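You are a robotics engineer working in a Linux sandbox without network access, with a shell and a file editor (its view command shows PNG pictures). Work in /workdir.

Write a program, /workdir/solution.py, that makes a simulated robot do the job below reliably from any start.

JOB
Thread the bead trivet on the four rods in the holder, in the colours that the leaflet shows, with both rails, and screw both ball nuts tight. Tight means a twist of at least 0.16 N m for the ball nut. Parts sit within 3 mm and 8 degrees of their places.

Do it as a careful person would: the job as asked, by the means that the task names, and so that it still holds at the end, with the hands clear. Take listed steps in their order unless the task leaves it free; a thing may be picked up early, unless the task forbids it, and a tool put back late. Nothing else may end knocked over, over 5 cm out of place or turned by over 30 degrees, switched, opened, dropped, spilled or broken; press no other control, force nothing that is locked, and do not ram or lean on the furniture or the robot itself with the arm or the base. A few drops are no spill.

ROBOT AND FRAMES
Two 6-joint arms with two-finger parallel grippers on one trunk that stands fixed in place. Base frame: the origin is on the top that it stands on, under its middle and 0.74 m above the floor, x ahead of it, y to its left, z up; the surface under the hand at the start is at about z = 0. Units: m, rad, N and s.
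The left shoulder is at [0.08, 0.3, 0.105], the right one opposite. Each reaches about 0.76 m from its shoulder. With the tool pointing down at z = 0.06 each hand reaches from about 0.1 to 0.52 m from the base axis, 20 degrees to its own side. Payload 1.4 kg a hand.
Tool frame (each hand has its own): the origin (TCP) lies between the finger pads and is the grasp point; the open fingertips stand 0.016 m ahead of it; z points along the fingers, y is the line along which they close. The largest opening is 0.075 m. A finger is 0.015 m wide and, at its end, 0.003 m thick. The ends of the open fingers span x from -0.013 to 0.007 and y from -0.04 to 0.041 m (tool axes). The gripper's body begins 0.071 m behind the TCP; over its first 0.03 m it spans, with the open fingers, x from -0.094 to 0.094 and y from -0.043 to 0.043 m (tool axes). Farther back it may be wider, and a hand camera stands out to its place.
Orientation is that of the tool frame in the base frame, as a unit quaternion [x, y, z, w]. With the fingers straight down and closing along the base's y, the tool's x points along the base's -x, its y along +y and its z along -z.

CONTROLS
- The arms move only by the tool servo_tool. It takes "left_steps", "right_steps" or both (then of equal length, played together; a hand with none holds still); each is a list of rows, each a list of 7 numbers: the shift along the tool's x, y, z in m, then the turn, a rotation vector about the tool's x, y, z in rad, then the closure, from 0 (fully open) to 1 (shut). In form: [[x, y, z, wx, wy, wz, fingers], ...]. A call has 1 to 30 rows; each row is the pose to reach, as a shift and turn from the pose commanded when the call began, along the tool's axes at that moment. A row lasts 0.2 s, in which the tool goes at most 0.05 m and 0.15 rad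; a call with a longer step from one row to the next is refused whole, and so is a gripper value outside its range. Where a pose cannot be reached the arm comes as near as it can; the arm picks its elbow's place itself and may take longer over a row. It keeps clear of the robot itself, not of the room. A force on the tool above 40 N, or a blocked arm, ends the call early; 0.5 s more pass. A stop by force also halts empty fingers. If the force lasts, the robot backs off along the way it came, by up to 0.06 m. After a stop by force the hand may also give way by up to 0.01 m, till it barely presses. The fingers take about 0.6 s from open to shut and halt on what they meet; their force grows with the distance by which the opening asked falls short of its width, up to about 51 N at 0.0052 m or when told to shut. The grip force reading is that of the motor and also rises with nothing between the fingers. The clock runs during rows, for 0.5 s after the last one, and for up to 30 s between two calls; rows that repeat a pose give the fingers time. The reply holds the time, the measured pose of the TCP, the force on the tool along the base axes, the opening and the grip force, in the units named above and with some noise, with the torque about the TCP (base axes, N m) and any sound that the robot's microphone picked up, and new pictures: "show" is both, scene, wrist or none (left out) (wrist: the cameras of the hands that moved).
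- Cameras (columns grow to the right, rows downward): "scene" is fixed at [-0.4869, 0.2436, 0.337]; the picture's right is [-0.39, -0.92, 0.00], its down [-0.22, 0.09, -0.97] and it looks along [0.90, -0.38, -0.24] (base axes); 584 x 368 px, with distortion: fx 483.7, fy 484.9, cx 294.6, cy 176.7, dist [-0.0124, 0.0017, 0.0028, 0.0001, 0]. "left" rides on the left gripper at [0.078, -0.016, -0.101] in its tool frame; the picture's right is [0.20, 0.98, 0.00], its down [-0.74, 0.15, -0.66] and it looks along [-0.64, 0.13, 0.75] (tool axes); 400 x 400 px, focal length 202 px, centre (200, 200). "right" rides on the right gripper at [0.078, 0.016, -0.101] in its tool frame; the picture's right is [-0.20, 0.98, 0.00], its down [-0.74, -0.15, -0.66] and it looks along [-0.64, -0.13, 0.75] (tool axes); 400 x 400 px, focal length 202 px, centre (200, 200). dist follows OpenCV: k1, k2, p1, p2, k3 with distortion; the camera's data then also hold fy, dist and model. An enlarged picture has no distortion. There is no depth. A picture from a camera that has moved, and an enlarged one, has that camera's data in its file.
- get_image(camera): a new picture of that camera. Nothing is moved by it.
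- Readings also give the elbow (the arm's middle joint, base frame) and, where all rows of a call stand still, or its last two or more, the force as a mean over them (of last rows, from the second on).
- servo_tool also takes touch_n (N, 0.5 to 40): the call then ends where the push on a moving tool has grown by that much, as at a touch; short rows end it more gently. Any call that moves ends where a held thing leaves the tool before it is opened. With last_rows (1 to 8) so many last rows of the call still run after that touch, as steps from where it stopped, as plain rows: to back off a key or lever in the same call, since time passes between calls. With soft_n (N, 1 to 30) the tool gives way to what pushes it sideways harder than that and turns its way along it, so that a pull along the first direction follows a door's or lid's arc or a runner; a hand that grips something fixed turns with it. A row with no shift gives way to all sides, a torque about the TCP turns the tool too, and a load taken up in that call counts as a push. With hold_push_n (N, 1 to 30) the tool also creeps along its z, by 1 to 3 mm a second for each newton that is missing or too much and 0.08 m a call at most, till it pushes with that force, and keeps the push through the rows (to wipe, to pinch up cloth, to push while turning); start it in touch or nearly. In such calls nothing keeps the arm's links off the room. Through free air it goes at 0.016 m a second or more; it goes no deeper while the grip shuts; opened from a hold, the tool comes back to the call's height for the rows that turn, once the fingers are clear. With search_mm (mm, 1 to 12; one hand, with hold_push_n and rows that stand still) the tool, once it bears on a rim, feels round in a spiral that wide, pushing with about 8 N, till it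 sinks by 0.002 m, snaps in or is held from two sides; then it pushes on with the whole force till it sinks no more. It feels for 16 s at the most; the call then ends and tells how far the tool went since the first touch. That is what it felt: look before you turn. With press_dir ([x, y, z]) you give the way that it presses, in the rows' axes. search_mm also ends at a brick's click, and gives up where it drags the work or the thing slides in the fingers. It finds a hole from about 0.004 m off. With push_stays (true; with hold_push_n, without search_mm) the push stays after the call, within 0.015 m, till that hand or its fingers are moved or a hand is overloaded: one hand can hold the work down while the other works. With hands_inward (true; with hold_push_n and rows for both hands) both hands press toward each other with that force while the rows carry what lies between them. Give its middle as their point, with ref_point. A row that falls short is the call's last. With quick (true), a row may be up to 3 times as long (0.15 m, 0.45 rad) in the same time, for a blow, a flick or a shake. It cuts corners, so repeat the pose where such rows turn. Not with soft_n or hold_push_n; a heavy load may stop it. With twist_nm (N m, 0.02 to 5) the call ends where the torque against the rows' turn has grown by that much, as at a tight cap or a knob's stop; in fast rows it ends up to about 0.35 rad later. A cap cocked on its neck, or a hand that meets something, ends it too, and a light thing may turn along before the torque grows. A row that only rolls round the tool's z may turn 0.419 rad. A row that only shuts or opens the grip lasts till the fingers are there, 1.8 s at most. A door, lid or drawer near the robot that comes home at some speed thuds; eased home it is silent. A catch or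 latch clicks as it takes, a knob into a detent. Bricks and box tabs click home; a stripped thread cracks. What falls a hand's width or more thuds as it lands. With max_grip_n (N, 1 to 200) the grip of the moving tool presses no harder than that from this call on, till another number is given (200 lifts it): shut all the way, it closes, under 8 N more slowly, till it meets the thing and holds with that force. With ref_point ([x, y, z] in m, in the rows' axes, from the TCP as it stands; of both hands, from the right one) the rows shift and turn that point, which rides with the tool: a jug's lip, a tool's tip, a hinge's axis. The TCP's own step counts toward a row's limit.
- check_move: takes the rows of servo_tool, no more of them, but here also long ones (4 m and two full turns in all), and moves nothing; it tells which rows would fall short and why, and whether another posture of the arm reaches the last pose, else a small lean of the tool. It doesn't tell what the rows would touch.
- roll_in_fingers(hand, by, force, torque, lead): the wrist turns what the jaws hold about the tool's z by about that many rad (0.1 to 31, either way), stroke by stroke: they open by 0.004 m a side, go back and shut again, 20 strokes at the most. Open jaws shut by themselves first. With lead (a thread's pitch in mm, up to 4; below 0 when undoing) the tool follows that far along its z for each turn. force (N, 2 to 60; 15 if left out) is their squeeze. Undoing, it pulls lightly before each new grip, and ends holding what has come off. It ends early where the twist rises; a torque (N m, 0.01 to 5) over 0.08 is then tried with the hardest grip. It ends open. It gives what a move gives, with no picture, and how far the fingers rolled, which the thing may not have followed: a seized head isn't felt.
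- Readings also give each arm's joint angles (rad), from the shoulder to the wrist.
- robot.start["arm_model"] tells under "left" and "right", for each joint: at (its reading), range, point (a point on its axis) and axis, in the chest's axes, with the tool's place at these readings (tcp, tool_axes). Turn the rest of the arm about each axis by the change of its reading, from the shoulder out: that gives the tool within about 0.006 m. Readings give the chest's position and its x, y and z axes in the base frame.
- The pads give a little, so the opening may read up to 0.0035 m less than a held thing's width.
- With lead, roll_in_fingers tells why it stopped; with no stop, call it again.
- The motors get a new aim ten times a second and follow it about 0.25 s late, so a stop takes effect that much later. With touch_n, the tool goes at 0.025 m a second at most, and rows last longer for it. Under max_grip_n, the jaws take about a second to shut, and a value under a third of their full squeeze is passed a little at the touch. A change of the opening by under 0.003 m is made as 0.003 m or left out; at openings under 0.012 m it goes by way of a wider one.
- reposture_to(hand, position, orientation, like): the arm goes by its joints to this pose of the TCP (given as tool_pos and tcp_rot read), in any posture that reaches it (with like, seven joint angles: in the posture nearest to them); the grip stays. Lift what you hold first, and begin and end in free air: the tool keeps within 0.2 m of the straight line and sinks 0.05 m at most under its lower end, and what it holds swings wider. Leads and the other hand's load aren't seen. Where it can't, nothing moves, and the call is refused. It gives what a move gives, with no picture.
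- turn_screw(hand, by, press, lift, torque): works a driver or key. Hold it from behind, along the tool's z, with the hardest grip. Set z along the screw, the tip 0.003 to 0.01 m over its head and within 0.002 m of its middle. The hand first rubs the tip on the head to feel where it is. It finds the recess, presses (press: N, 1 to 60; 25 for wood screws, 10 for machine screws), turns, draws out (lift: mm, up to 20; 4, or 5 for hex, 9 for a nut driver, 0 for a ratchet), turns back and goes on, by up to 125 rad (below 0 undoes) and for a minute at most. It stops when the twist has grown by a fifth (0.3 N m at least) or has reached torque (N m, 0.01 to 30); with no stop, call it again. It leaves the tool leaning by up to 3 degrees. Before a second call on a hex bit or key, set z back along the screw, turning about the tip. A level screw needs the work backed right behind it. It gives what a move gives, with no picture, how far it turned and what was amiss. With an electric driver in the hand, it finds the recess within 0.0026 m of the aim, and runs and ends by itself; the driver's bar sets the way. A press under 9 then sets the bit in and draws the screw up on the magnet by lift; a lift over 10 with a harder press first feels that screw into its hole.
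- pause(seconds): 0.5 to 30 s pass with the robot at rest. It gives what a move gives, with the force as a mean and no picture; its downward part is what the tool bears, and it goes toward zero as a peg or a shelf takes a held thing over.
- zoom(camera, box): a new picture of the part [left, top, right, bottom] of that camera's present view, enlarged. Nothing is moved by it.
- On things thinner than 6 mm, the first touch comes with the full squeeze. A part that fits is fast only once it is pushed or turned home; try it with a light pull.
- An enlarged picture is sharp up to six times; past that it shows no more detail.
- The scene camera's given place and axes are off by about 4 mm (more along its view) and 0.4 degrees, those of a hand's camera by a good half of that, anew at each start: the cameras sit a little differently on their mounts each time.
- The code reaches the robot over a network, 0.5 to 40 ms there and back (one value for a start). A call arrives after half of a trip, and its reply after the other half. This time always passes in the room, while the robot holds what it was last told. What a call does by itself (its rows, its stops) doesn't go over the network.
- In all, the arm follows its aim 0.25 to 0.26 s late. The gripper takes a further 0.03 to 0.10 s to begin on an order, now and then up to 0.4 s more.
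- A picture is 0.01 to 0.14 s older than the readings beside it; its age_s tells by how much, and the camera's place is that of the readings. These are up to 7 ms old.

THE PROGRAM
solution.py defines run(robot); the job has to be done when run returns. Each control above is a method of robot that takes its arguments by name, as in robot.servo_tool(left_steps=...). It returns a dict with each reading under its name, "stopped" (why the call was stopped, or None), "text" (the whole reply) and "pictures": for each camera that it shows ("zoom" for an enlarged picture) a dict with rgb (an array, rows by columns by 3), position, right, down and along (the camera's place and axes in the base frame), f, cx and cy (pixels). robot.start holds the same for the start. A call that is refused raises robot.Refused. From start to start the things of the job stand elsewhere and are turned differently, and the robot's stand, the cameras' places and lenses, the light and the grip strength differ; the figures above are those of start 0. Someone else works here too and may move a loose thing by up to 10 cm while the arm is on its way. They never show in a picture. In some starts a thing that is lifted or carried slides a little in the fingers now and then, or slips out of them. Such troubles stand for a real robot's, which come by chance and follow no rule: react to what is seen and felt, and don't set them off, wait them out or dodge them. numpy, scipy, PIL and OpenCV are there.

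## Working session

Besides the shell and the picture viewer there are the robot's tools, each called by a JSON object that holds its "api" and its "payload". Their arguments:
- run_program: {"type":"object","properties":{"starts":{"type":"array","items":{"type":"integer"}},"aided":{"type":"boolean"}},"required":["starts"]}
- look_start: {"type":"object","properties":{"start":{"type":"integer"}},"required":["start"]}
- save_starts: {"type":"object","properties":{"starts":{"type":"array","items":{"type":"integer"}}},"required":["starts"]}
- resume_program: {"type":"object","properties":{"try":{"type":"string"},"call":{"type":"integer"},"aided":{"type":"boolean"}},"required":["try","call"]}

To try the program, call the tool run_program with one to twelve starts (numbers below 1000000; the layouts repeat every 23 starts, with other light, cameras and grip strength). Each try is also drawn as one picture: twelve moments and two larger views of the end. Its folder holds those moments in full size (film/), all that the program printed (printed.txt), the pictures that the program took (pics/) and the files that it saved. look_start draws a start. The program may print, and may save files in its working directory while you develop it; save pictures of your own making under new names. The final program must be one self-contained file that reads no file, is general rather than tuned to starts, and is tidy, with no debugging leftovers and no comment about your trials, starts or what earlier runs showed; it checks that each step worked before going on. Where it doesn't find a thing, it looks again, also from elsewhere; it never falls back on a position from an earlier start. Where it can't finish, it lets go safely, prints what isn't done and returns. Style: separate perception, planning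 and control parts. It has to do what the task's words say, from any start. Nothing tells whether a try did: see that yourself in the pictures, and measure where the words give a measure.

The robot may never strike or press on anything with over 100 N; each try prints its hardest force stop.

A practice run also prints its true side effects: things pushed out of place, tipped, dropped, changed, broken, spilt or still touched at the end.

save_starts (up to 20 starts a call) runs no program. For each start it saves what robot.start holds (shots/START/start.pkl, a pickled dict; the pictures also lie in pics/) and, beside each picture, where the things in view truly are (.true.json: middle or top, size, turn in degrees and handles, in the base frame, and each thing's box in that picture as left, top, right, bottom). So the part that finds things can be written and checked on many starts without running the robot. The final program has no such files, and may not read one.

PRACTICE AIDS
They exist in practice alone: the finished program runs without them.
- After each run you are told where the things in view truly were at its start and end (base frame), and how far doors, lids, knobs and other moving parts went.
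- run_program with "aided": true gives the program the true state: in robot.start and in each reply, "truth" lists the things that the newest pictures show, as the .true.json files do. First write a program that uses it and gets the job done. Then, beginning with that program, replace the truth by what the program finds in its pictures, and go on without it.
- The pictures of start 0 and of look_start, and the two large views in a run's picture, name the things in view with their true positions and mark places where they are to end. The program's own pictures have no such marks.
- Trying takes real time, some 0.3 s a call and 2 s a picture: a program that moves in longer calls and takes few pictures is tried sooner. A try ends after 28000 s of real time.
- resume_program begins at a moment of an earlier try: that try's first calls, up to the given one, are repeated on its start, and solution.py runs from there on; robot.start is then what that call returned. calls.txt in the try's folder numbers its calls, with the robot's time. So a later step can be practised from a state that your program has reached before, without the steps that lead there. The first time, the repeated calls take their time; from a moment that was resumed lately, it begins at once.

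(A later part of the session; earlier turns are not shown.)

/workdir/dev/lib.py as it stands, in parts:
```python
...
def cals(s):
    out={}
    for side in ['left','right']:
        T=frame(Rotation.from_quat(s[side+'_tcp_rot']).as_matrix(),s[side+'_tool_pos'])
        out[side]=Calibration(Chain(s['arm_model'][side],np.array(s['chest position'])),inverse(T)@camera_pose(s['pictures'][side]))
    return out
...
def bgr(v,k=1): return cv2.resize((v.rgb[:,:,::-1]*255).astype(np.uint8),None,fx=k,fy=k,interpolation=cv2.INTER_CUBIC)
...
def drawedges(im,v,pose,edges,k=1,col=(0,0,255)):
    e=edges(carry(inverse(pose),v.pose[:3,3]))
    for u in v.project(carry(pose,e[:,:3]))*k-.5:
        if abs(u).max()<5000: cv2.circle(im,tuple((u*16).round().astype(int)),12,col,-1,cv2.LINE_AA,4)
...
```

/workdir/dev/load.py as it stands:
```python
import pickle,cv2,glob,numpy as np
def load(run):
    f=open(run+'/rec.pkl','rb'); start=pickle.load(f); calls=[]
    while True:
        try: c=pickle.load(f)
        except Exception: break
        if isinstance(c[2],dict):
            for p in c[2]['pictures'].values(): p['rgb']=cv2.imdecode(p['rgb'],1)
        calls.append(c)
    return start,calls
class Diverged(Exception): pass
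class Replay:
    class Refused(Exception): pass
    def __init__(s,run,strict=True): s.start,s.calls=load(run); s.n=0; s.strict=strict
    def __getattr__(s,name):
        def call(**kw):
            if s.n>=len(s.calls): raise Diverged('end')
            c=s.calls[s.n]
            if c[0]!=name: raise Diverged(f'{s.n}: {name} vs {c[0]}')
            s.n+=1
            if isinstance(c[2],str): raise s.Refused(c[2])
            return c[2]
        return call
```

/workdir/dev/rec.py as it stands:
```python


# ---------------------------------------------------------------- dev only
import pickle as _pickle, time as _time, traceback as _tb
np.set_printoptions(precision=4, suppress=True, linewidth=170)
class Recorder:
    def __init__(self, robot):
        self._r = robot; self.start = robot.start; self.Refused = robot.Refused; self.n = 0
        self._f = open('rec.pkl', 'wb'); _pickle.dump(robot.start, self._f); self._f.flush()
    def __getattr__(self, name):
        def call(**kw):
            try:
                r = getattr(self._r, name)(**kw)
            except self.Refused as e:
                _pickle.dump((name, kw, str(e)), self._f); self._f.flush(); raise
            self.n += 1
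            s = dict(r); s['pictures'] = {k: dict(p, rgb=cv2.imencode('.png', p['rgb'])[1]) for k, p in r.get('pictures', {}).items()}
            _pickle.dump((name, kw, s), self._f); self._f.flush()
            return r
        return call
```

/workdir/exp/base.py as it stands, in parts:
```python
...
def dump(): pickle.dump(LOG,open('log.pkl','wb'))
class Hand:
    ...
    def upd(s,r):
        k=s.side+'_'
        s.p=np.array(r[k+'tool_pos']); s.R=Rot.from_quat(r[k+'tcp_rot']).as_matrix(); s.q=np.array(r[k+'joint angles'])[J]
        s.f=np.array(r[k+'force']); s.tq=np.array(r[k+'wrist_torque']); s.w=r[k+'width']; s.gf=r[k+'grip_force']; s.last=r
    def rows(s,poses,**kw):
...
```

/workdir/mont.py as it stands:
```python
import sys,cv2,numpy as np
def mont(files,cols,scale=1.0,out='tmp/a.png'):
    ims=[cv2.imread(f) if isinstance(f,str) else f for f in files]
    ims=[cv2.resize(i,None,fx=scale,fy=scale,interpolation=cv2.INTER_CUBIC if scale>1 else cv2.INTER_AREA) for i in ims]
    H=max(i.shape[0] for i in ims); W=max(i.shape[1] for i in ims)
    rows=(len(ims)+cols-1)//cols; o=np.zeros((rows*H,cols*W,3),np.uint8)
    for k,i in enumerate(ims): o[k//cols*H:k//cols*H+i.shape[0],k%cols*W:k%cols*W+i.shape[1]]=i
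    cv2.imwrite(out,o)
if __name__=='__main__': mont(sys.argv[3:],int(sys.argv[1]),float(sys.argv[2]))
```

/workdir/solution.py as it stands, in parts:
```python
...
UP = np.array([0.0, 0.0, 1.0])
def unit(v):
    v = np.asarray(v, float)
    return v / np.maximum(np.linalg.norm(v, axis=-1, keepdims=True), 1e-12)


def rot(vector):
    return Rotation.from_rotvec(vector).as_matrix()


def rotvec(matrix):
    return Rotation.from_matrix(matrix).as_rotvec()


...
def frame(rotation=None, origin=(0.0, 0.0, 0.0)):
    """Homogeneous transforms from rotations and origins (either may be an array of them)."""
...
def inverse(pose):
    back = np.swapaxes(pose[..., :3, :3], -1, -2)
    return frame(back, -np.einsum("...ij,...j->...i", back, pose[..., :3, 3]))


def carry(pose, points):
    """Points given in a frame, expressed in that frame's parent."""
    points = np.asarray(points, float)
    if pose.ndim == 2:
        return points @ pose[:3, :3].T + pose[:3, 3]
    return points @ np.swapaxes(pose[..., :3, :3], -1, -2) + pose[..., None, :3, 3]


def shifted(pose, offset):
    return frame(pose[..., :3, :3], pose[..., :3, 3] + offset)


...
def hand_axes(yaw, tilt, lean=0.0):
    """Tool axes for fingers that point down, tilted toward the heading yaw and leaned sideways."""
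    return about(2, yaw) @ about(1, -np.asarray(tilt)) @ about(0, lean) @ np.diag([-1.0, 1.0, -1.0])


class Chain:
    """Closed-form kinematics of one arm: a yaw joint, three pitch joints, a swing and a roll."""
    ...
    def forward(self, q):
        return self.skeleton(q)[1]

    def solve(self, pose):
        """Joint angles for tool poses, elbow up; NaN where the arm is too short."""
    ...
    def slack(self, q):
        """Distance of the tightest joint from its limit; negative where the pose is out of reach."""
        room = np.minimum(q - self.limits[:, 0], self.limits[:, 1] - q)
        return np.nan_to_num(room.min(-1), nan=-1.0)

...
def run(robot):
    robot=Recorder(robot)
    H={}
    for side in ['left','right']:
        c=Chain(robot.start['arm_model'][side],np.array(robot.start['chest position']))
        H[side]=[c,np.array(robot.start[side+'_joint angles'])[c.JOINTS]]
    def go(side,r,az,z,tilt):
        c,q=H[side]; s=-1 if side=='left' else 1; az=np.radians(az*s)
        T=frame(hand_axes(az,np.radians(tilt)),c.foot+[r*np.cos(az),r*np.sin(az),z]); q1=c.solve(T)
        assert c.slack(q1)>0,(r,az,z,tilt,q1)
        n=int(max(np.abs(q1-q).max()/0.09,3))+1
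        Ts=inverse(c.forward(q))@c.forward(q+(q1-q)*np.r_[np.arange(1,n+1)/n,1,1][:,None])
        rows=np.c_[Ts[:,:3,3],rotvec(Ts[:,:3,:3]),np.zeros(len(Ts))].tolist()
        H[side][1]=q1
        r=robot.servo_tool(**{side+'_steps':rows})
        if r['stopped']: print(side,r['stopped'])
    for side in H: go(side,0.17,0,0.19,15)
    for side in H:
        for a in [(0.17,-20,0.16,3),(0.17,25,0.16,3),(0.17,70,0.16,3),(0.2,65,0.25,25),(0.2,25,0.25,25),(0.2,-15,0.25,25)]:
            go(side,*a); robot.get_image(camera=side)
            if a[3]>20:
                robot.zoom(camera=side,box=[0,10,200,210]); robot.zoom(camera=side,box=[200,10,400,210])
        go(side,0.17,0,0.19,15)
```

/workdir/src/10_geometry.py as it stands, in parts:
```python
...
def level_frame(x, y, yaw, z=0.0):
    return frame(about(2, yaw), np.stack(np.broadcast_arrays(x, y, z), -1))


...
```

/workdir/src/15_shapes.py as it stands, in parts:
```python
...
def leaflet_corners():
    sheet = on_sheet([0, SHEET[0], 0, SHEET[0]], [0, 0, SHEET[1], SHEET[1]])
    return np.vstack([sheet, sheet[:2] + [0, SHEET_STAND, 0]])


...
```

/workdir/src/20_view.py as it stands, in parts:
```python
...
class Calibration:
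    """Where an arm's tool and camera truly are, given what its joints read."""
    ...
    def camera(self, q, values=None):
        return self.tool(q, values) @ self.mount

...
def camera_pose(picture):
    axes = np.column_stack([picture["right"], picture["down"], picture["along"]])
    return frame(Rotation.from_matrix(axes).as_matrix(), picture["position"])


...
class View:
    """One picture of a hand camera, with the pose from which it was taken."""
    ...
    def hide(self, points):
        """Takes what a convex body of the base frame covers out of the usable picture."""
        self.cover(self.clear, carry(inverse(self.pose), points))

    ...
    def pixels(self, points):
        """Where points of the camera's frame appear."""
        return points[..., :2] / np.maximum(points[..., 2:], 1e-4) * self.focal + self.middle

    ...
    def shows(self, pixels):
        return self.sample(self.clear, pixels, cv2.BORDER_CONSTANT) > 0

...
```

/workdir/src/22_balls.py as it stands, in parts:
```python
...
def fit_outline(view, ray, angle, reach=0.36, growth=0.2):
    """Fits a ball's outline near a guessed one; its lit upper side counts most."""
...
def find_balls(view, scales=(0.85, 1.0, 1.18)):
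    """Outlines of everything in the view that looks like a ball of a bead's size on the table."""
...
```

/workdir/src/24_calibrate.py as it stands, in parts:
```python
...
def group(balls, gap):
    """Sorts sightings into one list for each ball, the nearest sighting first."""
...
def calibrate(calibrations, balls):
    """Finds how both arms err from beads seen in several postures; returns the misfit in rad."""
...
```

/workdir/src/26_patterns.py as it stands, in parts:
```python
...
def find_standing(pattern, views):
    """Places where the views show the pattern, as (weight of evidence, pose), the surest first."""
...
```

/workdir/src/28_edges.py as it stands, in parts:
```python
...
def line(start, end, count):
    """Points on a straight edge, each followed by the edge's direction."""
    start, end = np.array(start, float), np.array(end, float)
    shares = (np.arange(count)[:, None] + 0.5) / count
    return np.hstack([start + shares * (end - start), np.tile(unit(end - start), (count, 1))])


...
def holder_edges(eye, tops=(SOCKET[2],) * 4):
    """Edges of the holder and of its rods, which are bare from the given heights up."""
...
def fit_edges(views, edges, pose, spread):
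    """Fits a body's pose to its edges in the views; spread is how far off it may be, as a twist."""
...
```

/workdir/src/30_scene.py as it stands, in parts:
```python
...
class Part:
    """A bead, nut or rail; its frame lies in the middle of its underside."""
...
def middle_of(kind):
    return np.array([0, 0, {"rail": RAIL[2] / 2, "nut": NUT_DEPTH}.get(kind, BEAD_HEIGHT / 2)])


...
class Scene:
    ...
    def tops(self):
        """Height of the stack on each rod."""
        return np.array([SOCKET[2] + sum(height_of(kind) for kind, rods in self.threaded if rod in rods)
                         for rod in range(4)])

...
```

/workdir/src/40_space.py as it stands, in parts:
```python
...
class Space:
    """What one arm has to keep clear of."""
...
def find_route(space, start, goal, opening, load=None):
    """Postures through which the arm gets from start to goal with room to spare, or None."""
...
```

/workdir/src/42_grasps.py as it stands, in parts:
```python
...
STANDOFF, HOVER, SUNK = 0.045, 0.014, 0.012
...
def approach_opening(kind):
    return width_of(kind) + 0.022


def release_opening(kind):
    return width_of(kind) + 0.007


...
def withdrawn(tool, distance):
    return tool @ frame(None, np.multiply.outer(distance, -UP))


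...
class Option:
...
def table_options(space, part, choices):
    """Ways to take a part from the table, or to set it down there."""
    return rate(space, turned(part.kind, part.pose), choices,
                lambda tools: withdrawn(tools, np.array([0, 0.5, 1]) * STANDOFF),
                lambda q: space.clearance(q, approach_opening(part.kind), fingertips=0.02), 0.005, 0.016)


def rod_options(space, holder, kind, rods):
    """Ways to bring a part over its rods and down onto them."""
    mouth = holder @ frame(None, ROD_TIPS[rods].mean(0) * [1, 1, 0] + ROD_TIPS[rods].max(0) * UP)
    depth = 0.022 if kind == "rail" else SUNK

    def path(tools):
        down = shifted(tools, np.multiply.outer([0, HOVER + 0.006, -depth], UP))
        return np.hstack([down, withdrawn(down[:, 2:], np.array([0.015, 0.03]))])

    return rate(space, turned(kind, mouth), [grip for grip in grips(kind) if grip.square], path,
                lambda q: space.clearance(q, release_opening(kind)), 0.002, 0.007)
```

```bash
cd /workdir && export PYTHONPATH=$PYTHONPATH:/workdir && sed -i 's/depth = 0.022 if kind == "rail" else SUNK/depth = 0.018 if kind == "rail" else SUNK/' src/42_grasps.py && cat > src/50_arm.py <<'E'


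# ======================================================================================
# Control
# ======================================================================================

class Setback(Exception):
    """A step did not work out."""


class Arm:
    """Moves one arm by its joints, making up for their friction, and takes its pictures."""

    FRICTION = np.array([0.005, 0.016, 0.020, 0.016, 0.011, 0.011])

    def __init__(self, robot, side):
        self.robot, self.side = robot, side
        self.chain = Chain(robot.start["arm_model"][side], np.array(robot.start["chest position"]))
        self.read(robot.start)
        mount = inverse(self.chain.forward(self.joints)) @ camera_pose(robot.start["pictures"][side])
        self.calibration = Calibration(self.chain, mount)
        self.friction = np.array([self.FRICTION, self.FRICTION])
        self.closure, self.command = 0.0, self.joints
        self.rest()

    @property
    def tool(self):
        return self.calibration.tool(self.joints)

    def read(self, reply):
        value = {name[len(self.side) + 1:]: v for name, v in reply.items() if name.startswith(self.side + "_")}
        joints = self.chain.solve(frame(Rotation.from_quat(value["tcp_rot"]).as_matrix(), value["tool_pos"]))
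        self.joints = joints if np.isfinite(joints).all() else np.array(value["joint angles"])[Chain.JOINTS]
        self.opening = value["width"]
        self.force, self.torque = np.array(value["force"]), np.array(value["wrist_torque"])

    def rest(self):
        """Makes the present posture the commanded one."""
        self.command = np.clip(self.joints, self.chain.limits[:, 0] + 0.01, self.chain.limits[:, 1] - 0.01)
        pose = self.chain.forward(self.command)
        self.read(self.robot.reposture_to(hand=self.side, position=pose[:3, 3].tolist(),
                                          orientation=Rotation.from_matrix(pose[:3, :3]).as_quat().tolist()))

    def play(self, commands, **options):
        """Sends joint commands as rows of 0.2 s each."""
        rows, last = [], self.command
        for command in np.clip(commands, self.chain.limits[:, 0] + 0.01, self.chain.limits[:, 1] - 0.01):
            step = inverse(self.chain.forward(last)) @ self.chain.forward(command)
            count = int(max(np.linalg.norm(step[:3, 3]) / 0.046, np.linalg.norm(rotvec(step[:3, :3])) / 0.14)) + 1
            rows += list(np.linspace(last, command, count + 1)[1:])
            last = command
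        for first in range(0, len(rows), 30):
            part = np.array(rows[first:first + 30])
            steps = inverse(self.chain.forward(self.command)) @ self.chain.forward(part)
            steps = np.c_[steps[:, :3, 3], rotvec(steps[:, :3, :3]), np.full(len(part), self.closure)]
            reply = self.robot.servo_tool(**{self.side + "_steps": steps.tolist()}, **options)
            self.command = part[-1]
            self.read(reply)
            if reply["stopped"]:
                self.rest()
                raise Setback(f"the {self.side} arm was stopped: {reply['stopped']}")

    def lead(self, change, least=0.001):
        """How far a command has to run ahead of each joint to move it that way."""
        return np.where(change > least, self.friction[0], np.where(change < -least, -self.friction[1], 0.0))

    def follow(self, postures, pace=0.035, waits=2, **options):
        """Goes straight from posture to posture, at most `pace` metres a row, easing into each."""
        commands, last = [], self.joints
        for goal in postures:
            step = inverse(self.chain.forward(last)) @ self.chain.forward(goal)
            length = max(np.linalg.norm(step[:3, 3]), 0.3 * np.linalg.norm(rotvec(step[:3, :3])),
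                         0.25 * np.abs((goal - last) * JOINT_WEIGHTS).max())
            count = int(length / pace) + 1
            shares = np.arange(1, count + 1) / count
            if length > 0.06:
                shares = np.r_[0.3 / count, shares[:-1], 1 - 0.3 / count, 1.0]
            commands += list(last + shares[:, None] * (goal - last) + self.lead(goal - last, 0.004))
            last = goal
        self.play(commands + commands[-1:] * waits, **options)

    def step(self, change, waits=3):
        """Moves some joints by a little, and learns their friction from where they come to rest."""
        before, ahead = self.joints, self.lead(change)
        pushing = (self.command - before) * np.sign(change)
        ahead = np.where((pushing > np.abs(ahead)) & (ahead != 0), pushing * np.sign(change), ahead)
        self.play([before + (change + ahead) * (ahead != 0)] * (1 + waits))
        moved_by, lag = self.joints - before, self.command - self.joints
        for way, sign in enumerate((1, -1)):
            slid = (sign * moved_by > 0.002) & (sign * change > 0.001)
            learnt = np.clip(sign * lag, 0.2 * self.FRICTION, 2 * self.FRICTION)
            self.friction[way] += slid * 0.4 * (learnt - self.friction[way])

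    def settle(self, goal, point, tolerance, tries=4):
        """Brings a point of the tool to where it lies in the goal pose; tolerance is per base axis."""
        weights = 1 / np.r_[tolerance, np.full(3, 0.03)]
        for _ in range(tries):
            tool = self.tool
            error = np.r_[carry(goal, point) - carry(tool, point), rotvec(goal[:3, :3] @ tool[:3, :3].T)]
            if np.abs(error * weights).max() < 1:
                return True
            self.step(self.least_change(error, point, weights))
        return False

    def least_change(self, error, point, weights):
        """The joint change that undoes an error, leaving the sticky shoulder and elbow be if it can."""
        jacobian = self.chain.jacobian(self.joints, point) * weights[:, None]
        for joints in ([0, 3], [0, 3, 4, 5], [0, 1, 3, 4, 5], [0, 1, 2, 3, 4, 5]):
            change = np.zeros(6)
            change[joints] = np.linalg.lstsq(jacobian[:, joints], error * weights, rcond=None)[0]
            if np.abs(error * weights - jacobian @ change).max() < 0.7:
                break
        return change

    def glide(self, goal, pace=0.012, waits=2, **options):
        """Moves the tool along a straight line."""
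        start = self.tool
        shift, turn = goal[:3, 3] - start[:3, 3], rotvec(goal[:3, :3] @ start[:3, :3].T)
        count = int(max(np.linalg.norm(shift), 0.15 * np.linalg.norm(turn)) / pace) + 1
        shares = np.arange(1, count + 1)[:, None] / count
        postures = self.calibration.joints(frame(rot(shares * turn) @ start[:3, :3], start[:3, 3] + shares * shift))
        postures = postures[self.chain.slack(postures) > -0.05]
        if not len(postures):
            raise Setback(f"the {self.side} arm cannot reach that far")
        commands = postures + self.lead(np.diff(np.vstack([self.joints, postures]), axis=0), 0.003 / count)
        self.play(list(commands) + [commands[-1]] * waits, **options)

    def open_to(self, opening, at_once=True):
        self.closure = float(np.clip(1 - opening / FULL_OPENING, 0, 1))
        if at_once:
            self.play([self.joints] * 3)

    def shut(self, force):
        self.closure = 1.0
        self.play([self.joints] * 3, max_grip_n=force)

    def look(self):
        picture = self.robot.get_image(camera=self.side)["pictures"][self.side]
        self.lens = picture["f"], np.array([picture["cx"], picture["cy"]]), np.array(picture["rgb"].shape[1::-1])
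        return View(picture, self.calibration, self.opening)

    def zoom(self, middle, factor):
        """An enlarged picture round a pixel of the plain one."""
        half = self.lens[2] / (2 * factor)
        middle = np.clip(middle, half, self.lens[2] - half)
        box = np.r_[middle - half, middle + half].round().astype(int).tolist()
        return View(self.robot.zoom(camera=self.side, box=box)["pictures"]["zoom"], self.calibration, self.opening)

    def zoom_on(self, point, factor):
        ray = carry(inverse(self.calibration.camera(self.joints)), point)
        return self.zoom(ray[:2] / max(ray[2], 1e-3) * self.lens[0] + self.lens[1], factor)
E
cat > src/60_job.py <<'E'


# ======================================================================================
# The job
# ======================================================================================

SURVEY = [(0.17, -20, 0.16, 3), (0.17, 25, 0.16, 3), (0.17, 70, 0.16, 3),
          (0.2, 65, 0.25, 25), (0.2, 25, 0.25, 25), (0.2, -15, 0.25, 25)]
PARKED = (0.17, 0, 0.19, 15)


def lookout(arm, radius, inward, height, tilt):
    """The posture with the tool at that radius, bearing (toward the middle) and height from the arm's foot."""
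    yaw = np.radians(inward) * -np.sign(arm.chain.foot[1])
    place = arm.chain.foot + [radius * np.cos(yaw), radius * np.sin(yaw), height]
    return arm.chain.solve(frame(hand_axes(yaw, np.radians(tilt)), place))


class Job:
    def __init__(self, robot):
        self.arms = [Arm(robot, side) for side in ("left", "right")]
        self.scene = None

    def other(self, arm):
        return self.arms[1 - self.arms.index(arm)]

    def space(self, arm, without=()):
        other = self.other(arm)
        return Space(self.scene, arm.calibration, other.calibration, lookout(other, *PARKED), without)

    def travel(self, arm, goal, load=None, without=()):
        other = self.other(arm)
        if np.abs(other.joints - lookout(other, *PARKED)).max() > 0.1:
            self.route(other, lookout(other, *PARKED))
        self.route(arm, goal, load, without)

    def route(self, arm, goal, load=None, without=()):
        opening = max(arm.opening, FULL_OPENING * (1 - arm.closure))
        way = find_route(self.space(arm, without), arm.joints, goal, opening, load)
        if way is None:
            raise Setback(f"no clear way for the {arm.side} arm")
        arm.follow(way)

    def survey(self):
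        views = []
        for arm in self.arms:
            arm.follow([lookout(arm, *PARKED)])
        for arm in self.arms:
            for spot in SURVEY:
                arm.follow([lookout(arm, *spot)])
                views.append(arm.look())
                if spot[3] > 20:
                    views += [arm.zoom([x, 110], 2) for x in (100, 300)]
            arm.follow([lookout(arm, *PARKED)])
        balls = [ball for view in views for ball in find_balls(view)]
        print(calibrate([arm.calibration for arm in self.arms], balls))
        for view in views:
            view.pose = view.calibration.camera(view.joints)
        leaflet = find_standing(LEAFLET_PATTERN, views)[0][1]
        holder = find_standing(HOLDER_PATTERN, views)[0][1]
        for view in views:
            view.hide(carry(leaflet, leaflet_corners()))
        loose = [Part("rail", pose) for _, pose in find_standing(RAIL_PATTERN, views)[:2]]
        groups = group([b for b in balls if abs(b.excess) < 0.15 and b.view.shows(b.view.pixels(b.ray))], 0.03)
        groups.sort(key=lambda g: -sum(b.support / b.distance ** 2 for b in g))
        for kind in COLOURS + ("nut",):
            loose += [Part(kind, frame(None, g[0].place - middle_of(kind)))
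                      for g in groups if g[0].kind == kind][:2 if kind == "nut" else 4]
        self.scene = Scene(holder, leaflet, loose)

    def plan(self, kind, rods):
        plans = []
        for arm in self.arms:
            onto = rod_options(self.space(arm), self.scene.holder, kind, rods)
            best = {}
            for option in sorted(onto, key=lambda o: -o.cost):
                best[id(option.grip)] = option
            for part in [p for p in self.scene.loose if p.kind == kind and best]:
                for take in table_options(self.space(arm, [part]), part, [o.grip for o in best.values()]):
                    plans.append((take.cost + best[id(take.grip)].cost, arm, part, take, best[id(take.grip)]))
        return min(plans, key=lambda p: p[0])[1:]
E
cat > build.sh <<'E'
#!/bin/bash
# build.sh [experiment.py] : concatenates the sources (plus recorder and an experiment) into solution.py
cd /workdir
if [ -n "$1" ]; then cat src/*.py dev/rec.py "$@" > solution.py; else cat src/*.py > solution.py; fi
python3 -m py_compile solution.py
E
chmod +x build.sh
cat > exp/f1.py <<'E'


def show(arm,tag):
    print(tag,'lag',((arm.command-arm.joints)*1e3).round(0),'tcp',(arm.tool[:3,3]*1e3).round(1),'f',arm.force,'w',arm.opening)
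def near_ball(arm,point,kind,factor):
    v=arm.zoom_on(point,factor); l=carry(inverse(v.pose),point)
    return fit_outline(v,unit(l),np.arcsin(0.0125/np.linalg.norm(l)))
def pick(job,arm,part,take):
    arm.open_to(approach_opening(part.kind),False)
    job.travel(arm,arm.calibration.joints(withdrawn(take.tool,STANDOFF))); show(arm,'standoff')
    v=arm.look(); mid=part.place+middle_of(part.kind)
    b=min([b for b in find_balls(v) if b.kind==part.kind],key=lambda b:np.linalg.norm(b.place-mid))
    b=near_ball(arm,b.place,part.kind,4); P=carry(b.view.pose,b.local)
    print('map',mid,'plane',b.place,'size',P,b.support)
    tool=shifted(take.tool,P-mid); arm.glide(withdrawn(tool,0.018)); show(arm,'near')
    b=near_ball(arm,P,part.kind,4); P=carry(b.view.pose,b.local); print('plane',b.place,'size',P,b.support)
    tool=shifted(take.tool,P-mid); pinch=carry(take.grip.hold,middle_of(part.kind))
    arm.glide(tool,pace=0.006); show(arm,'at'); print((tool[:3,3]*1e3).round(1),arm.settle(tool,pinch,[.0012]*3)); show(arm,'settled')
    b=near_ball(arm,P,part.kind,4); print('before',carry(arm.calibration.mount,b.local)*1e3,b.support)
    arm.shut(25); show(arm,'shut')
    arm.glide(withdrawn(tool,STANDOFF)); show(arm,'lifted')
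    b=near_ball(arm,carry(arm.tool,pinch),part.kind,5); pinch=carry(arm.calibration.mount,b.local); print('held',pinch*1e3,b.support)
    job.scene.loose.remove(part)
    return pinch
def run(robot):
    robot=Recorder(robot); t=_time.time()
    job=Job(robot); job.survey(); print(job.scene.holder[:3,3],_time.time()-t)
    for kind,rod in [('pink',0),('purple',1),('purple',2),('pink',3),('cream',0)]:
        arm,part,take,put=job.plan(kind,[rod]); print('=====',arm.side,kind,part.place,take.grip.cost,put.cost)
        pinch=pick(job,arm,part,take)
        job.travel(arm,arm.calibration.joints(shifted(put.tool,UP*HOVER)),np.array([[*pinch,.0125]])); show(arm,'hover')
        H=job.scene.holder; spread=[.012,.012,.02,.006,.006,.005]
        for it,gap in enumerate([.012,.005,.005,.005,.005]):
            v=arm.look(); z=arm.zoom_on(carry(arm.tool,pinch)-UP*.012,3)
            l=carry(inverse(arm.calibration.mount),pinch); b=fit_outline(z,unit(l),np.arcsin(.0125/np.linalg.norm(l)),.15,.1); pinch=carry(arm.calibration.mount,b.local)
            f=fit_edges([v,z],lambda e:holder_edges(e,job.scene.tops()),H,spread); H=f.pose; spread=[.006,.006,.008,.003,.003,.003]
            err=carry(H,ROD_TIPS[rod])+UP*(gap+.011)-carry(z.pose,b.local)
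            print('pinch',pinch*1e3,'sup %.2f %.2f'%(b.support,f.support),'tip',carry(H,ROD_TIPS[rod])*1e3,'tilt',np.degrees(H[:2,2]),'err',err*1e3)
            if it and np.hypot(*err[:2])<.0006 and abs(err[2])<.003: break
            goal=shifted(arm.tool,err)
            if np.linalg.norm(err)>.005: arm.glide(goal,pace=.006)
            print(arm.settle(goal,pinch,[.0004,.0004,.002]),(carry(goal,pinch)-carry(arm.tool,pinch))*1e3)
        top=arm.tool; J=arm.chain.jacobian(arm.joints,pinch)
        arm.step(np.eye(6)[1]*(-0.011+err[2])/J[2,1]); show(arm,'captured'); print((carry(arm.tool,pinch)-carry(H,ROD_TIPS[rod]))*1e3)
        arm.zoom_on(carry(arm.tool,pinch),3)
        goal=shifted(top,err*UP-UP*(gap+SUNK+.003)); arm.glide(goal,pace=.005); show(arm,'sunk'); print((carry(arm.tool,pinch)-carry(H,ROD_TIPS[rod]))*1e3)
        arm.zoom_on(carry(arm.tool,pinch),3)
        arm.open_to(release_opening(kind)); print(robot.last['text'][-150:])
        arm.glide(withdrawn(arm.tool,.03)); arm.look(); job.scene.threaded.append((kind,[rod]))
    job.travel(arm,lookout(arm,*PARKED)); print(_time.time()-t,robot.last['t'])
E
sed -i 's/            self.n += 1/            self.n += 1; self.last = r/' dev/rec.py; ./build.sh exp/f1.py
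```

```text
(no output)
```

{"api": "run_program", "payload": {"starts": [0]}}

```text
start 0: the program ran to its end; ended at 326 s after 296 calls; force stops 0; side effects: none; picture: runs/011_start0/film.png
truly, at the start (base frame, m): trivet bead middle [0.469, -0.375, 0.015], turned -65.0 degrees; trivet bead middle [0.095, 0.062, 0.015], turned -48.0 degrees; trivet bead middle [0.207, 0.017, 0.015], turned -48.0 degrees; trivet bead middle [0.422, -0.278, 0.015], turned -65.0 degrees; trivet bead middle [0.136, 0.098, 0.015], turned -48.0 degrees; trivet bead middle [0.06, 0.102, 0.015], turned -48.0 degrees; trivet bead middle [0.167, -0.019, 0.015], turned -48.0 degrees; trivet bead middle [0.397, -0.35, 0.015], turned -65.0 degrees; trivet rail middle [0.317, 0.261, 0.007], turned 167.0 degrees; trivet bead middle [0.492, -0.424, 0.015], turned -65.0 degrees; trivet bead middle [0.131, 0.022, 0.015], turned -48.0 degrees; trivet bead middle [0.1, 0.138, 0.015], turned -48.0 degrees; trivet bead middle [0.445, -0.327, 0.015], turned -65.0 degrees; trivet bead middle [0.443, -0.447, 0.015], turned -65.0 degrees; trivet bead middle [0.373, -0.301, 0.015], turned -65.0 degrees; trivet bead middle [0.42, -0.399, 0.015], turned -65.0 degrees
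truly, at the end (base frame, m): trivet bead middle [0.469, -0.375, 0.015], turned -65.0 degrees; trivet bead middle [0.099, 0.058, 0.015], turned -48.0 degrees; trivet bead middle [0.38, -0.105, 0.035], turned -147.0 degrees; trivet bead middle [0.342, -0.067, 0.035], turned -9.0 degrees; trivet bead middle [0.139, 0.094, 0.015], turned -48.0 degrees; trivet bead middle [0.063, 0.098, 0.015], turned -48.0 degrees; trivet bead middle [0.489, -0.126, 0.012], turned -25.0 degrees; trivet bead middle [0.397, -0.35, 0.015], turned -65.0 degrees; trivet rail middle [0.317, 0.261, 0.007], turned 167.0 degrees; trivet bead middle [0.492, -0.424, 0.015], turned -65.0 degrees; trivet bead middle [0.187, -0.234, 0.012], turned -77.0 degrees; trivet bead middle [0.103, 0.134, 0.015], turned -48.0 degrees; trivet bead middle [0.446, -0.327, 0.015], turned -65.0 degrees; trivet bead middle [0.443, -0.447, 0.015], turned -65.0 degrees; trivet bead middle [0.374, -0.301, 0.015], turned -65.0 degrees; trivet bead middle [0.42, -0.399, 0.015], turned -65.0 degrees
1.0049 1.5717 5.1948]
sunk lag [ -1. -15.   5.  -6.  -5.  -3.] tcp [319.5 -80.  150. ] f [0.6 1.9 1.1] w 0.0238
[-1.3543 -1.2705 -6.6913]
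low a turn about the tool's z of: [1.92, -2.269]
chest position: [0.0, -0.0001, 0.105]
chest axes: [[1.0, 0.0, 0.0], [0.0, 1.0, 0.0], [0.0, 0.0, 1.0]]
===== right cream [0.1164 0.0218 0.004 ] 0.0 0.20851565110515424
standoff lag [  5.  19.   6.  -8. -13. -16.] tcp [127.5  -0.3  63.1] f [-0.1  0.1  0. ] w 0.0469
map [0.1164 0.0218 0.015 ] plane [0.1189 0.0175 0.015 ] size [0.1217 0.0105 0.0219] 1.0
near lag [ -1.  21.   3. -10. -13. -14.] tcp [126.5  -4.4  44.6] f [0.3 0.1 1.1] w 0.0469
plane [0.1185 0.0188 0.015 ] size [0.1218 0.01   0.022 ] 1.0
at lag [  4.  16.  14. -17.  -2.   8.] tcp [124.8   2.   29.2] f [-0.3 -0.3  0.2] w 0.0469
[124.5   5.4  30.7] True
settled lag [ -1.   0.  -1.  10. -12.   0.] tcp [123.9   5.6  29.8] f [ 0.3  0.6 -0.8] w 0.0469
before [-0.1517 -0.2545  8.3431] 1.0
shut lag [-1.  0. -0.  0. -0. -1.] tcp [123.6   5.6  29.8] f [-0.1 -0.3  0.4] w 0.0238
lifted lag [ -6. -18. -15.  10.  12. -14.] tcp [130.6  -6.1  75. ] f [-0.4 -0.3 -1.2] w 0.0234
held [ 0.3824 -0.1995  7.6743] 0.3722511130716139
hover lag [ -8.  19. -15.  -8. -12.   3.] tcp [ 384.2 -132.   184.2] f [-2.5 -0.3 -1.9] w 0.0234
pinch [-5.841  -1.3346 15.6623] sup 0.52 0.80 tip [ 386.7049 -132.1456  148.4741] tilt [ 0.4932 -0.192 ] err [-6.4771 -6.9054 -0.4946]
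True [-0.2138 -0.1009 -0.4458]
pinch [-5.1079 -1.1953 14.8506] sup 0.53 0.80 tip [ 386.7729 -132.0081  148.6526] tilt [ 0.4814 -0.0159] err [ 0.751   0.346  -7.4641]
False [1.5257 0.3479 2.1514]
pinch [11.2942  1.6888 -3.9105] sup 0.35 0.74 tip [ 386.6685 -131.8381  148.6812] tilt [0.5118 0.0115] err [18.8841 14.32   -9.5706]
False [-0.2419 -0.3123 -1.0514]
pinch [-6.7698 -1.5151 16.7255] sup 0.49 0.80 tip [ 385.6414 -131.1562  148.8553] tilt [ 0.3882 -0.1604] err [-20.2595 -15.0957  12.131 ]
False [ 2.0083  0.4802 -0.4595]
pinch [-6.3902 -1.4621 16.3025] sup 0.49 0.76 tip [ 386.8369 -131.9407  147.9754] tilt [ 0.5009 -0.0092] err [ 3.2439  0.1419 -1.9565]
False [1.0398 0.3317 0.3538]
captured lag [-1. 24.  3.  4.  4. -0.] tcp [ 378.5 -137.4  167.4] f [-1.8 -1.   1.3] w 0.0234
[0.8228 1.9956 6.4155]
sunk lag [-2.  6. 32.  3. 12. -1.] tcp [ 379.6 -136.6  167.2] f [0.2 2.  5.4] w 0.0234
[2.7637 3.1892 7.046 ]
out the tool's z of: [2.443, -1.745]
chest position: [0.0, -0.0001, 0.105]
chest axes: [[1.0, 0.0, 0.0], [0.0, 1.0, 0.0], [0.0, 0.0, 1.0]]
heard: thud
359.50285935401917 325.6
```

```bash
cd /workdir && export PYTHONPATH=$PYTHONPATH:/workdir && grep -v "^chest\|tool's z of" runs/011_start0/printed.txt | head -82 | cut -c1-150; cat > tmp/v.py <<'E'
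import sys; sys.path.insert(0,'dev')
from load import *
from mont import mont
s,calls=load(sys.argv[1]); a,b=int(sys.argv[2]),int(sys.argv[3]); only=sys.argv[5] if len(sys.argv)>5 else ''
ims=[]
for i,c in enumerate(calls):
    if a<=i<b and isinstance(c[2],dict) and only in c[0]:
        for k,p in c[2]['pictures'].items():
            im=p['rgb'][:,:,::-1].copy(); cv2.putText(im,str(i),(5,25),0,.9,(0,0,255),2); ims.append(im)
n=int(sys.argv[4]); print(len(ims)); mont(ims,n,min(1,4/n))
E
python3 tmp/v.py runs/011_start0 44 135 6
```

```text
0.001590888608472668
[ 0.3589 -0.1025  0.    ] 50.35724711418152
===== right pink [ 0.1532 -0.0214  0.004 ] 0.0 0.20851565110515424
standoff lag [13. 17.  8. -9. -8. -8.] tcp [154.3 -44.5  63.1] f [ 1.  -0.3  0.7] w 0.0469
map [ 0.1532 -0.0214  0.015 ] plane [ 0.1516 -0.0207  0.015 ] size [ 0.1509 -0.0276  0.0211] 1.0
near lag [  8.  15.   8. -12.   8.   9.] tcp [151.  -42.   43.6] f [ 0.2 -0.5  0.9] w 0.0469
plane [ 0.1523 -0.0195  0.015 ] size [ 0.151  -0.0285  0.0217] 1.0
at lag [ 10.  12.  14. -14.   1.   5.] tcp [151.9 -35.8  27.9] f [ 0.4 -0.5  0.7] w 0.0469
[151.  -33.8  30.4] True
settled lag [  3.  -2.   1. -13.  -2.   0.] tcp [150.6 -33.5  30. ] f [-0.5 -0.2  0.3] w 0.0469
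before [-1.6118 -0.6891  9.3566] 0.9878223671148517
shut lag [ 1. -2.  2. -3.  1. -0.] tcp [150.8 -33.6  30. ] f [-0.4 -0.6  0.2] w 0.0241
lifted lag [  1. -16. -16.  10.  -3.  -4.] tcp [151.9 -48.2  74.8] f [-0.6  0.2 -0.6] w 0.0238
held [-1.6807 -0.1491  9.3458] 0.5846542290431218
hover lag [ -5.  14. -20.  14. -10. -12.] tcp [ 384.7 -133.9  181.1] f [-1.6 -1.4 -1.7] w 0.0238
pinch [-1.9066 -0.2957  9.7719] sup 0.58 0.77 tip [ 387.2294 -132.4181  147.784 ] tilt [ 0.5628 -0.286 ] err [-1.2452 -1.8457 -1.7483]
False [ 0.0198  0.6835 -0.982 ]
pinch [-2.3    -0.3666 10.1866] sup 0.53 0.78 tip [ 387.1749 -132.2929  147.7356] tilt [ 0.614  -0.2609] err [-0.641   0.2088 -7.6736]
False [-0.1842  0.89    1.6813]
pinch [-1.4102 -0.1044  9.0573] sup 0.37 0.73 tip [ 387.2368 -133.029   148.0513] tilt [ 0.6374 -0.1518] err [1.1061 1.1291 0.9265]
False [0.5711 0.5958 0.0801]
pinch [-1.2881 -0.0376  9.0068] sup 0.38 0.72 tip [ 387.0558 -132.6441  148.5925] tilt [ 0.5604 -0.1394] err [0.5516 0.9979 0.8283]
True [-0.0627 -0.2063  0.5866]
pinch [ 3.1075 -0.2851  3.6258] sup 0.54 0.69 tip [ 386.6071 -132.1185  148.4338] tilt [ 0.6091 -0.16  ] err [ 3.42    4.8512 -3.0548]
False [-0.7132 -0.1588 -0.8647]
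captured lag [ 1.  8. -2.  1.  1. -0.] tcp [ 390.4 -129.3  152.2] f [-0.2 -0.7 -0.3] w 0.0238
[ 2.6865  1.3694 -0.6546]
sunk lag [  0. -22.  13. -10.   1.  -2.] tcp [ 386.9 -131.1  144.3] f [1.6 0.5 1.1] w 0.0238
[-0.6782 -0.3158 -8.6248]
===== right purple [0.1942 0.0169 0.004 ] 0.0 0.3459648677921887
standoff lag [  6.  17.   9.  -8. -12. -13.] tcp [194.3  -6.5  64.1] f [-0.9 -0.4  0.6] w 0.0469
map [0.1942 0.0169 0.015 ] plane [ 0.1528 -0.031   0.015 ] size [ 0.1537 -0.034   0.0193] 0.9931348709764619
near lag [ 11. -15.  15. -18.  13.  17.] tcp [155.2 -48.7  44.9] f [0.6 1.9 0. ] w 0.0469
plane [ 0.1561 -0.0262  0.015 ] size [ 0.1549 -0.035   0.0217] 0.8199090126760565
at lag [  6.  18.   5. -14.   6.  13.] tcp [154.8 -46.2  27.2] f [ 0.4 -1.1  3.8] w 0.0469
[154.9 -40.3  30.4] True
settled lag [-4.  1.  1. 12.  0.  1.] tcp [154.2 -41.5  31.2] f [-0.3  0.6  0.4] w 0.0469
before [-1.7045 -0.7075 11.0511] 0.7150211370590909
shut lag [ 1. -0.  0. -0.  0.  1.] tcp [154.4 -41.5  31.2] f [-0.2 -0.3 -0.3] w 0.0241
lifted lag [ -4. -12. -17.   9.  -9. -13.] tcp [154.2 -55.   74.7] f [-0.4 -0.2 -1.1] w 0.0238
held [-0.991  -0.0293 10.1679] 0.6188573582410523
hover lag [ -1.  21. -21.  -8.  12.  14.] tcp [ 361.9 -110.8  173.9] f [-2.1  0.  -1.1] w 0.0238
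pinch [-1.6768 -0.2781 11.0721] sup 0.58 0.75 tip [ 365.1066 -107.9332  138.5786] tilt [ 0.9258 -1.3844] err [-1.7079  3.1026 -2.3223]
False [-0.7774 -0.0361  0.3283]
pinch [-1.716  -0.2725 11.1232] sup 0.58 0.76 tip [ 363.9065 -106.8573  139.2955] tilt [ 0.9405 -1.4526] err [-1.7695  1.1502 -6.1947]
False [0.2491 0.8003 1.2008]
pinch [-3.2557 -0.592  12.832 ] sup 0.53 0.73 tip [ 363.4855 -106.6819  139.4227] tilt [ 0.8833 -1.4592] err [-2.1513  1.5893  2.6279]
True [-0.2155 -0.362   0.8453]
pinch [-1.6462 -0.3095 11.0349] sup 0.58 0.74 tip [ 363.6234 -106.8184  140.1751] tilt [ 0.8782 -1.5736] err [ 1.8827 -0.8532  0.4129]
False [-0.6283 -0.641   1.0119]
pinch [-2.7862 -0.4997 12.2782] sup 0.54 0.76 tip [ 364.1647 -107.9863  139.0713] tilt [ 0.9319 -1.5207] err [-1.303  -1.6395  0.7628]
False [1.5734 0.1025 1.3613]
captured lag [ 3. 16. -6.  5.  2.  1.] tcp [ 358.4 -106.8  154. ] f [-1.2 -1.2 -0.4] w 0.0238
[0.5806 0.0103 4.0838]
sunk lag [ -1. -22.  12. -10.  -4.   1.] tcp [ 355.3 -108.9  142.7] f [1.8 1.1 0.5] w 0.0238
[-2.3396 -1.95   -7.0722]
===== left purple [0.1583 0.0588 0.004 ] 0.0625 0.30005147295238666
standoff lag [ 1. -4. 14. -6.  7.  4.] tcp [144.9  80.5  58.3] f [ 0.7 -0.3  1.2] w 0.0469
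map [0.1583 0.0588 0.015 ] plane [0.1625 0.0544 0.015 ] size [0.1574 0.0611 0.0209] 0.9708936905765182
near lag [ -3.   3.  19. -11. -11. -12.] tcp [151.   73.2  42.3] f [-0.1  0.1  1.4] w 0.0469
plane [0.1641 0.0538 0.015 ] size [0.1581 0.0616 0.0212] 0.8610482948050816
at lag [ -2.  19.  22. -40.  -5.  -7.] tcp [153.4  71.4  29.2] f [-0.6  1.5  4.8] w 0.0469
[155.1  66.8  29.4] True
settled lag [  5.  14.   5. -44.  13.  14.] tcp [155.1  66.4  29.3] f [-0.5  2.4  3.9] w 0.0469
before [-5.6704 -0.1485 11.4928] 0.6789030270219943
shut lag [-1.  0. -0.  7.  5.  1.] tcp [154.6  64.8  29.7] f [0.5 0.5 0.4] w 0.0238
lifted lag [ 11. -16. -16.  15.  15.  12.] tcp [146.7  82.7  71.3] f [ 0.9  0.5 -1.3] w 0.0234
held [-4.5714  1.3078  8.9091] 0.5155943433997066
hover lag [ -6.  27. -28.  21. -11.   7.] tcp [344.9 -87.9 175.2] f [-2.7  2.3 -2. ] w 0.0234
pinch [-4.967   1.3423  9.4071] sup 0.62 0.50 tip [344.9309 -77.4412 149.8081] tilt [0.6177 1.1419] err [-5.5164 16.5571  4.2297]
False [ 1.169  -1.7081  0.0124]
pinch [-4.7927  1.2605  9.218 ] sup 0.59 0.52 tip [343.9103 -75.4885 152.226 ] tilt [0.5445 1.1673] err [-0.0427  0.1185 -4.5664]
False [-0.5506  2.5935  0.1985]
pinch [-4.9557  1.3132  9.3587] sup 0.59 0.46 tip [343.7734 -76.312  152.8212] tilt [0.495  1.3019] err [-0.7632  2.0567  0.7198]
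False [-1.1792  1.1449  0.22  ]
pinch [-4.816   1.2753  9.221 ] sup 0.58 0.47 tip [344.4764 -75.7164 152.1857] tilt [0.5251 1.2526] err [-0.3896  1.5055 -0.5787]
False [ 0.515  -0.4261 -3.165 ]
pinch [-4.874   1.2736  9.322 ] sup 0.58 0.53 tip [346.6725 -77.9145 149.4817] tilt [0.6509 1.1642] err [ 2.6045 -2.4516 -6.0302]
False [ 0.0167 -0.0606  0.5459]
captured lag [-0. 30. -6.  8.  0. -1.] tcp [341.8 -73.5 162.4] f [-1.6  0.2  1.2] w 0.0234
[ 0.9286 -1.4623  6.2651]
sunk lag [ -2. -15.  10.   4.  -2.  -2.] tcp [341.5 -73.9 147.1] f [ 3.  -2.1  2.1] w 0.0234
32
```

View /workdir/tmp/a.png

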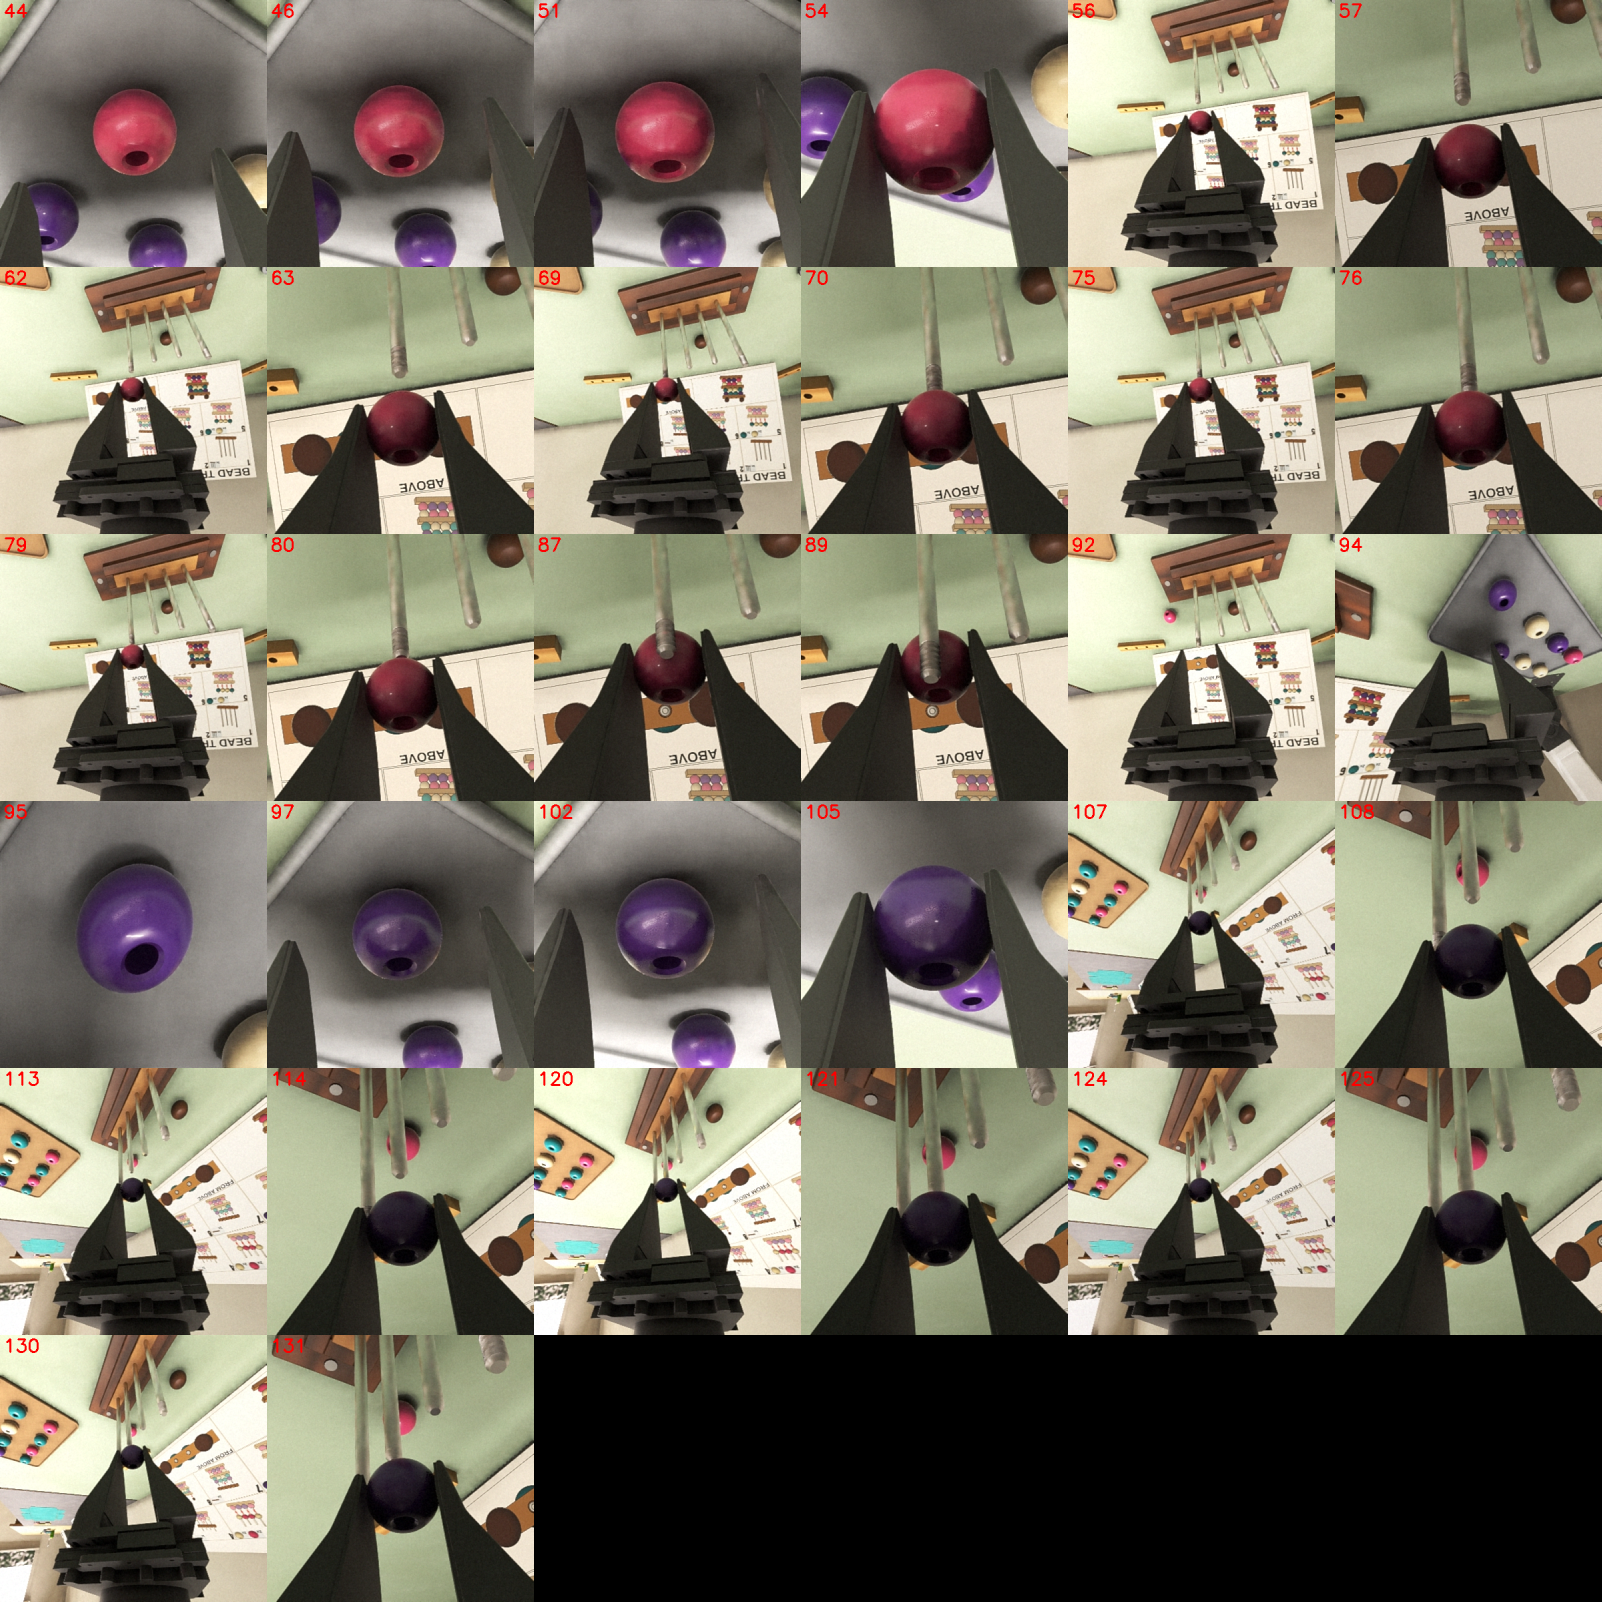

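```bash
cd /workdir && export PYTHONPATH=$PYTHONPATH:/workdir && cat >> dev/lib.py <<'E'
class Run:
    """Views of a recorded run, with the survey's calibration."""
    def __init__(s,run):
        import os
        s.start,s.calls=load(run); s.C=cals(s.start); s.V={}; w={'left':.075,'right':.075}; s.w={}
        for i,(n,kw,r) in enumerate(s.calls):
            if not isinstance(r,dict): continue
            for k in w: w[k]=r.get(k+'_width',w[k])
            if n in('get_image','zoom') and kw['camera']!='scene': s.w[i]=w[kw['camera']]
        if os.path.exists(run+'/cal.pkl'):
            for k,v in pickle.load(open(run+'/cal.pkl','rb')).items(): s.C[k].values=v
        else:
            calibrate(list(s.C.values()),[b for i in sorted(s.w)[:20] for b in find_balls(s.view(i))]); pickle.dump({k:c.values for k,c in s.C.items()},open(run+'/cal.pkl','wb'))
    def view(s,i):
        n,kw,r=s.calls[i]; return View(list(r['pictures'].values())[0],s.C[kw['camera']],s.w[i])
E
cat > tmp/t.py <<'E'
from dev.lib import *
R=Run('runs/011_start0'); H=level_frame(.3589,-.1025,np.radians(134))
v,z=R.view(56),R.view(57)
f=fit_edges([v,z],holder_edges,H,[.012,.012,.02,.006,.006,.005]); print(f.pose)
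a=bgr(v,4); drawedges(a,v,f.pose,holder_edges,4); b=bgr(z,2); drawedges(b,z,f.pose,holder_edges,2)
mont([a[:800,400:1200],b],2,1)
E
python3 tmp/t.py
```

```text
[[-0.7049 -0.7093  0.0055  0.3562]
 [ 0.7093 -0.7049 -0.0066 -0.1019]
 [ 0.0085 -0.0008  1.      0.0007]
 [ 0.      0.      0.      1.    ]]
```

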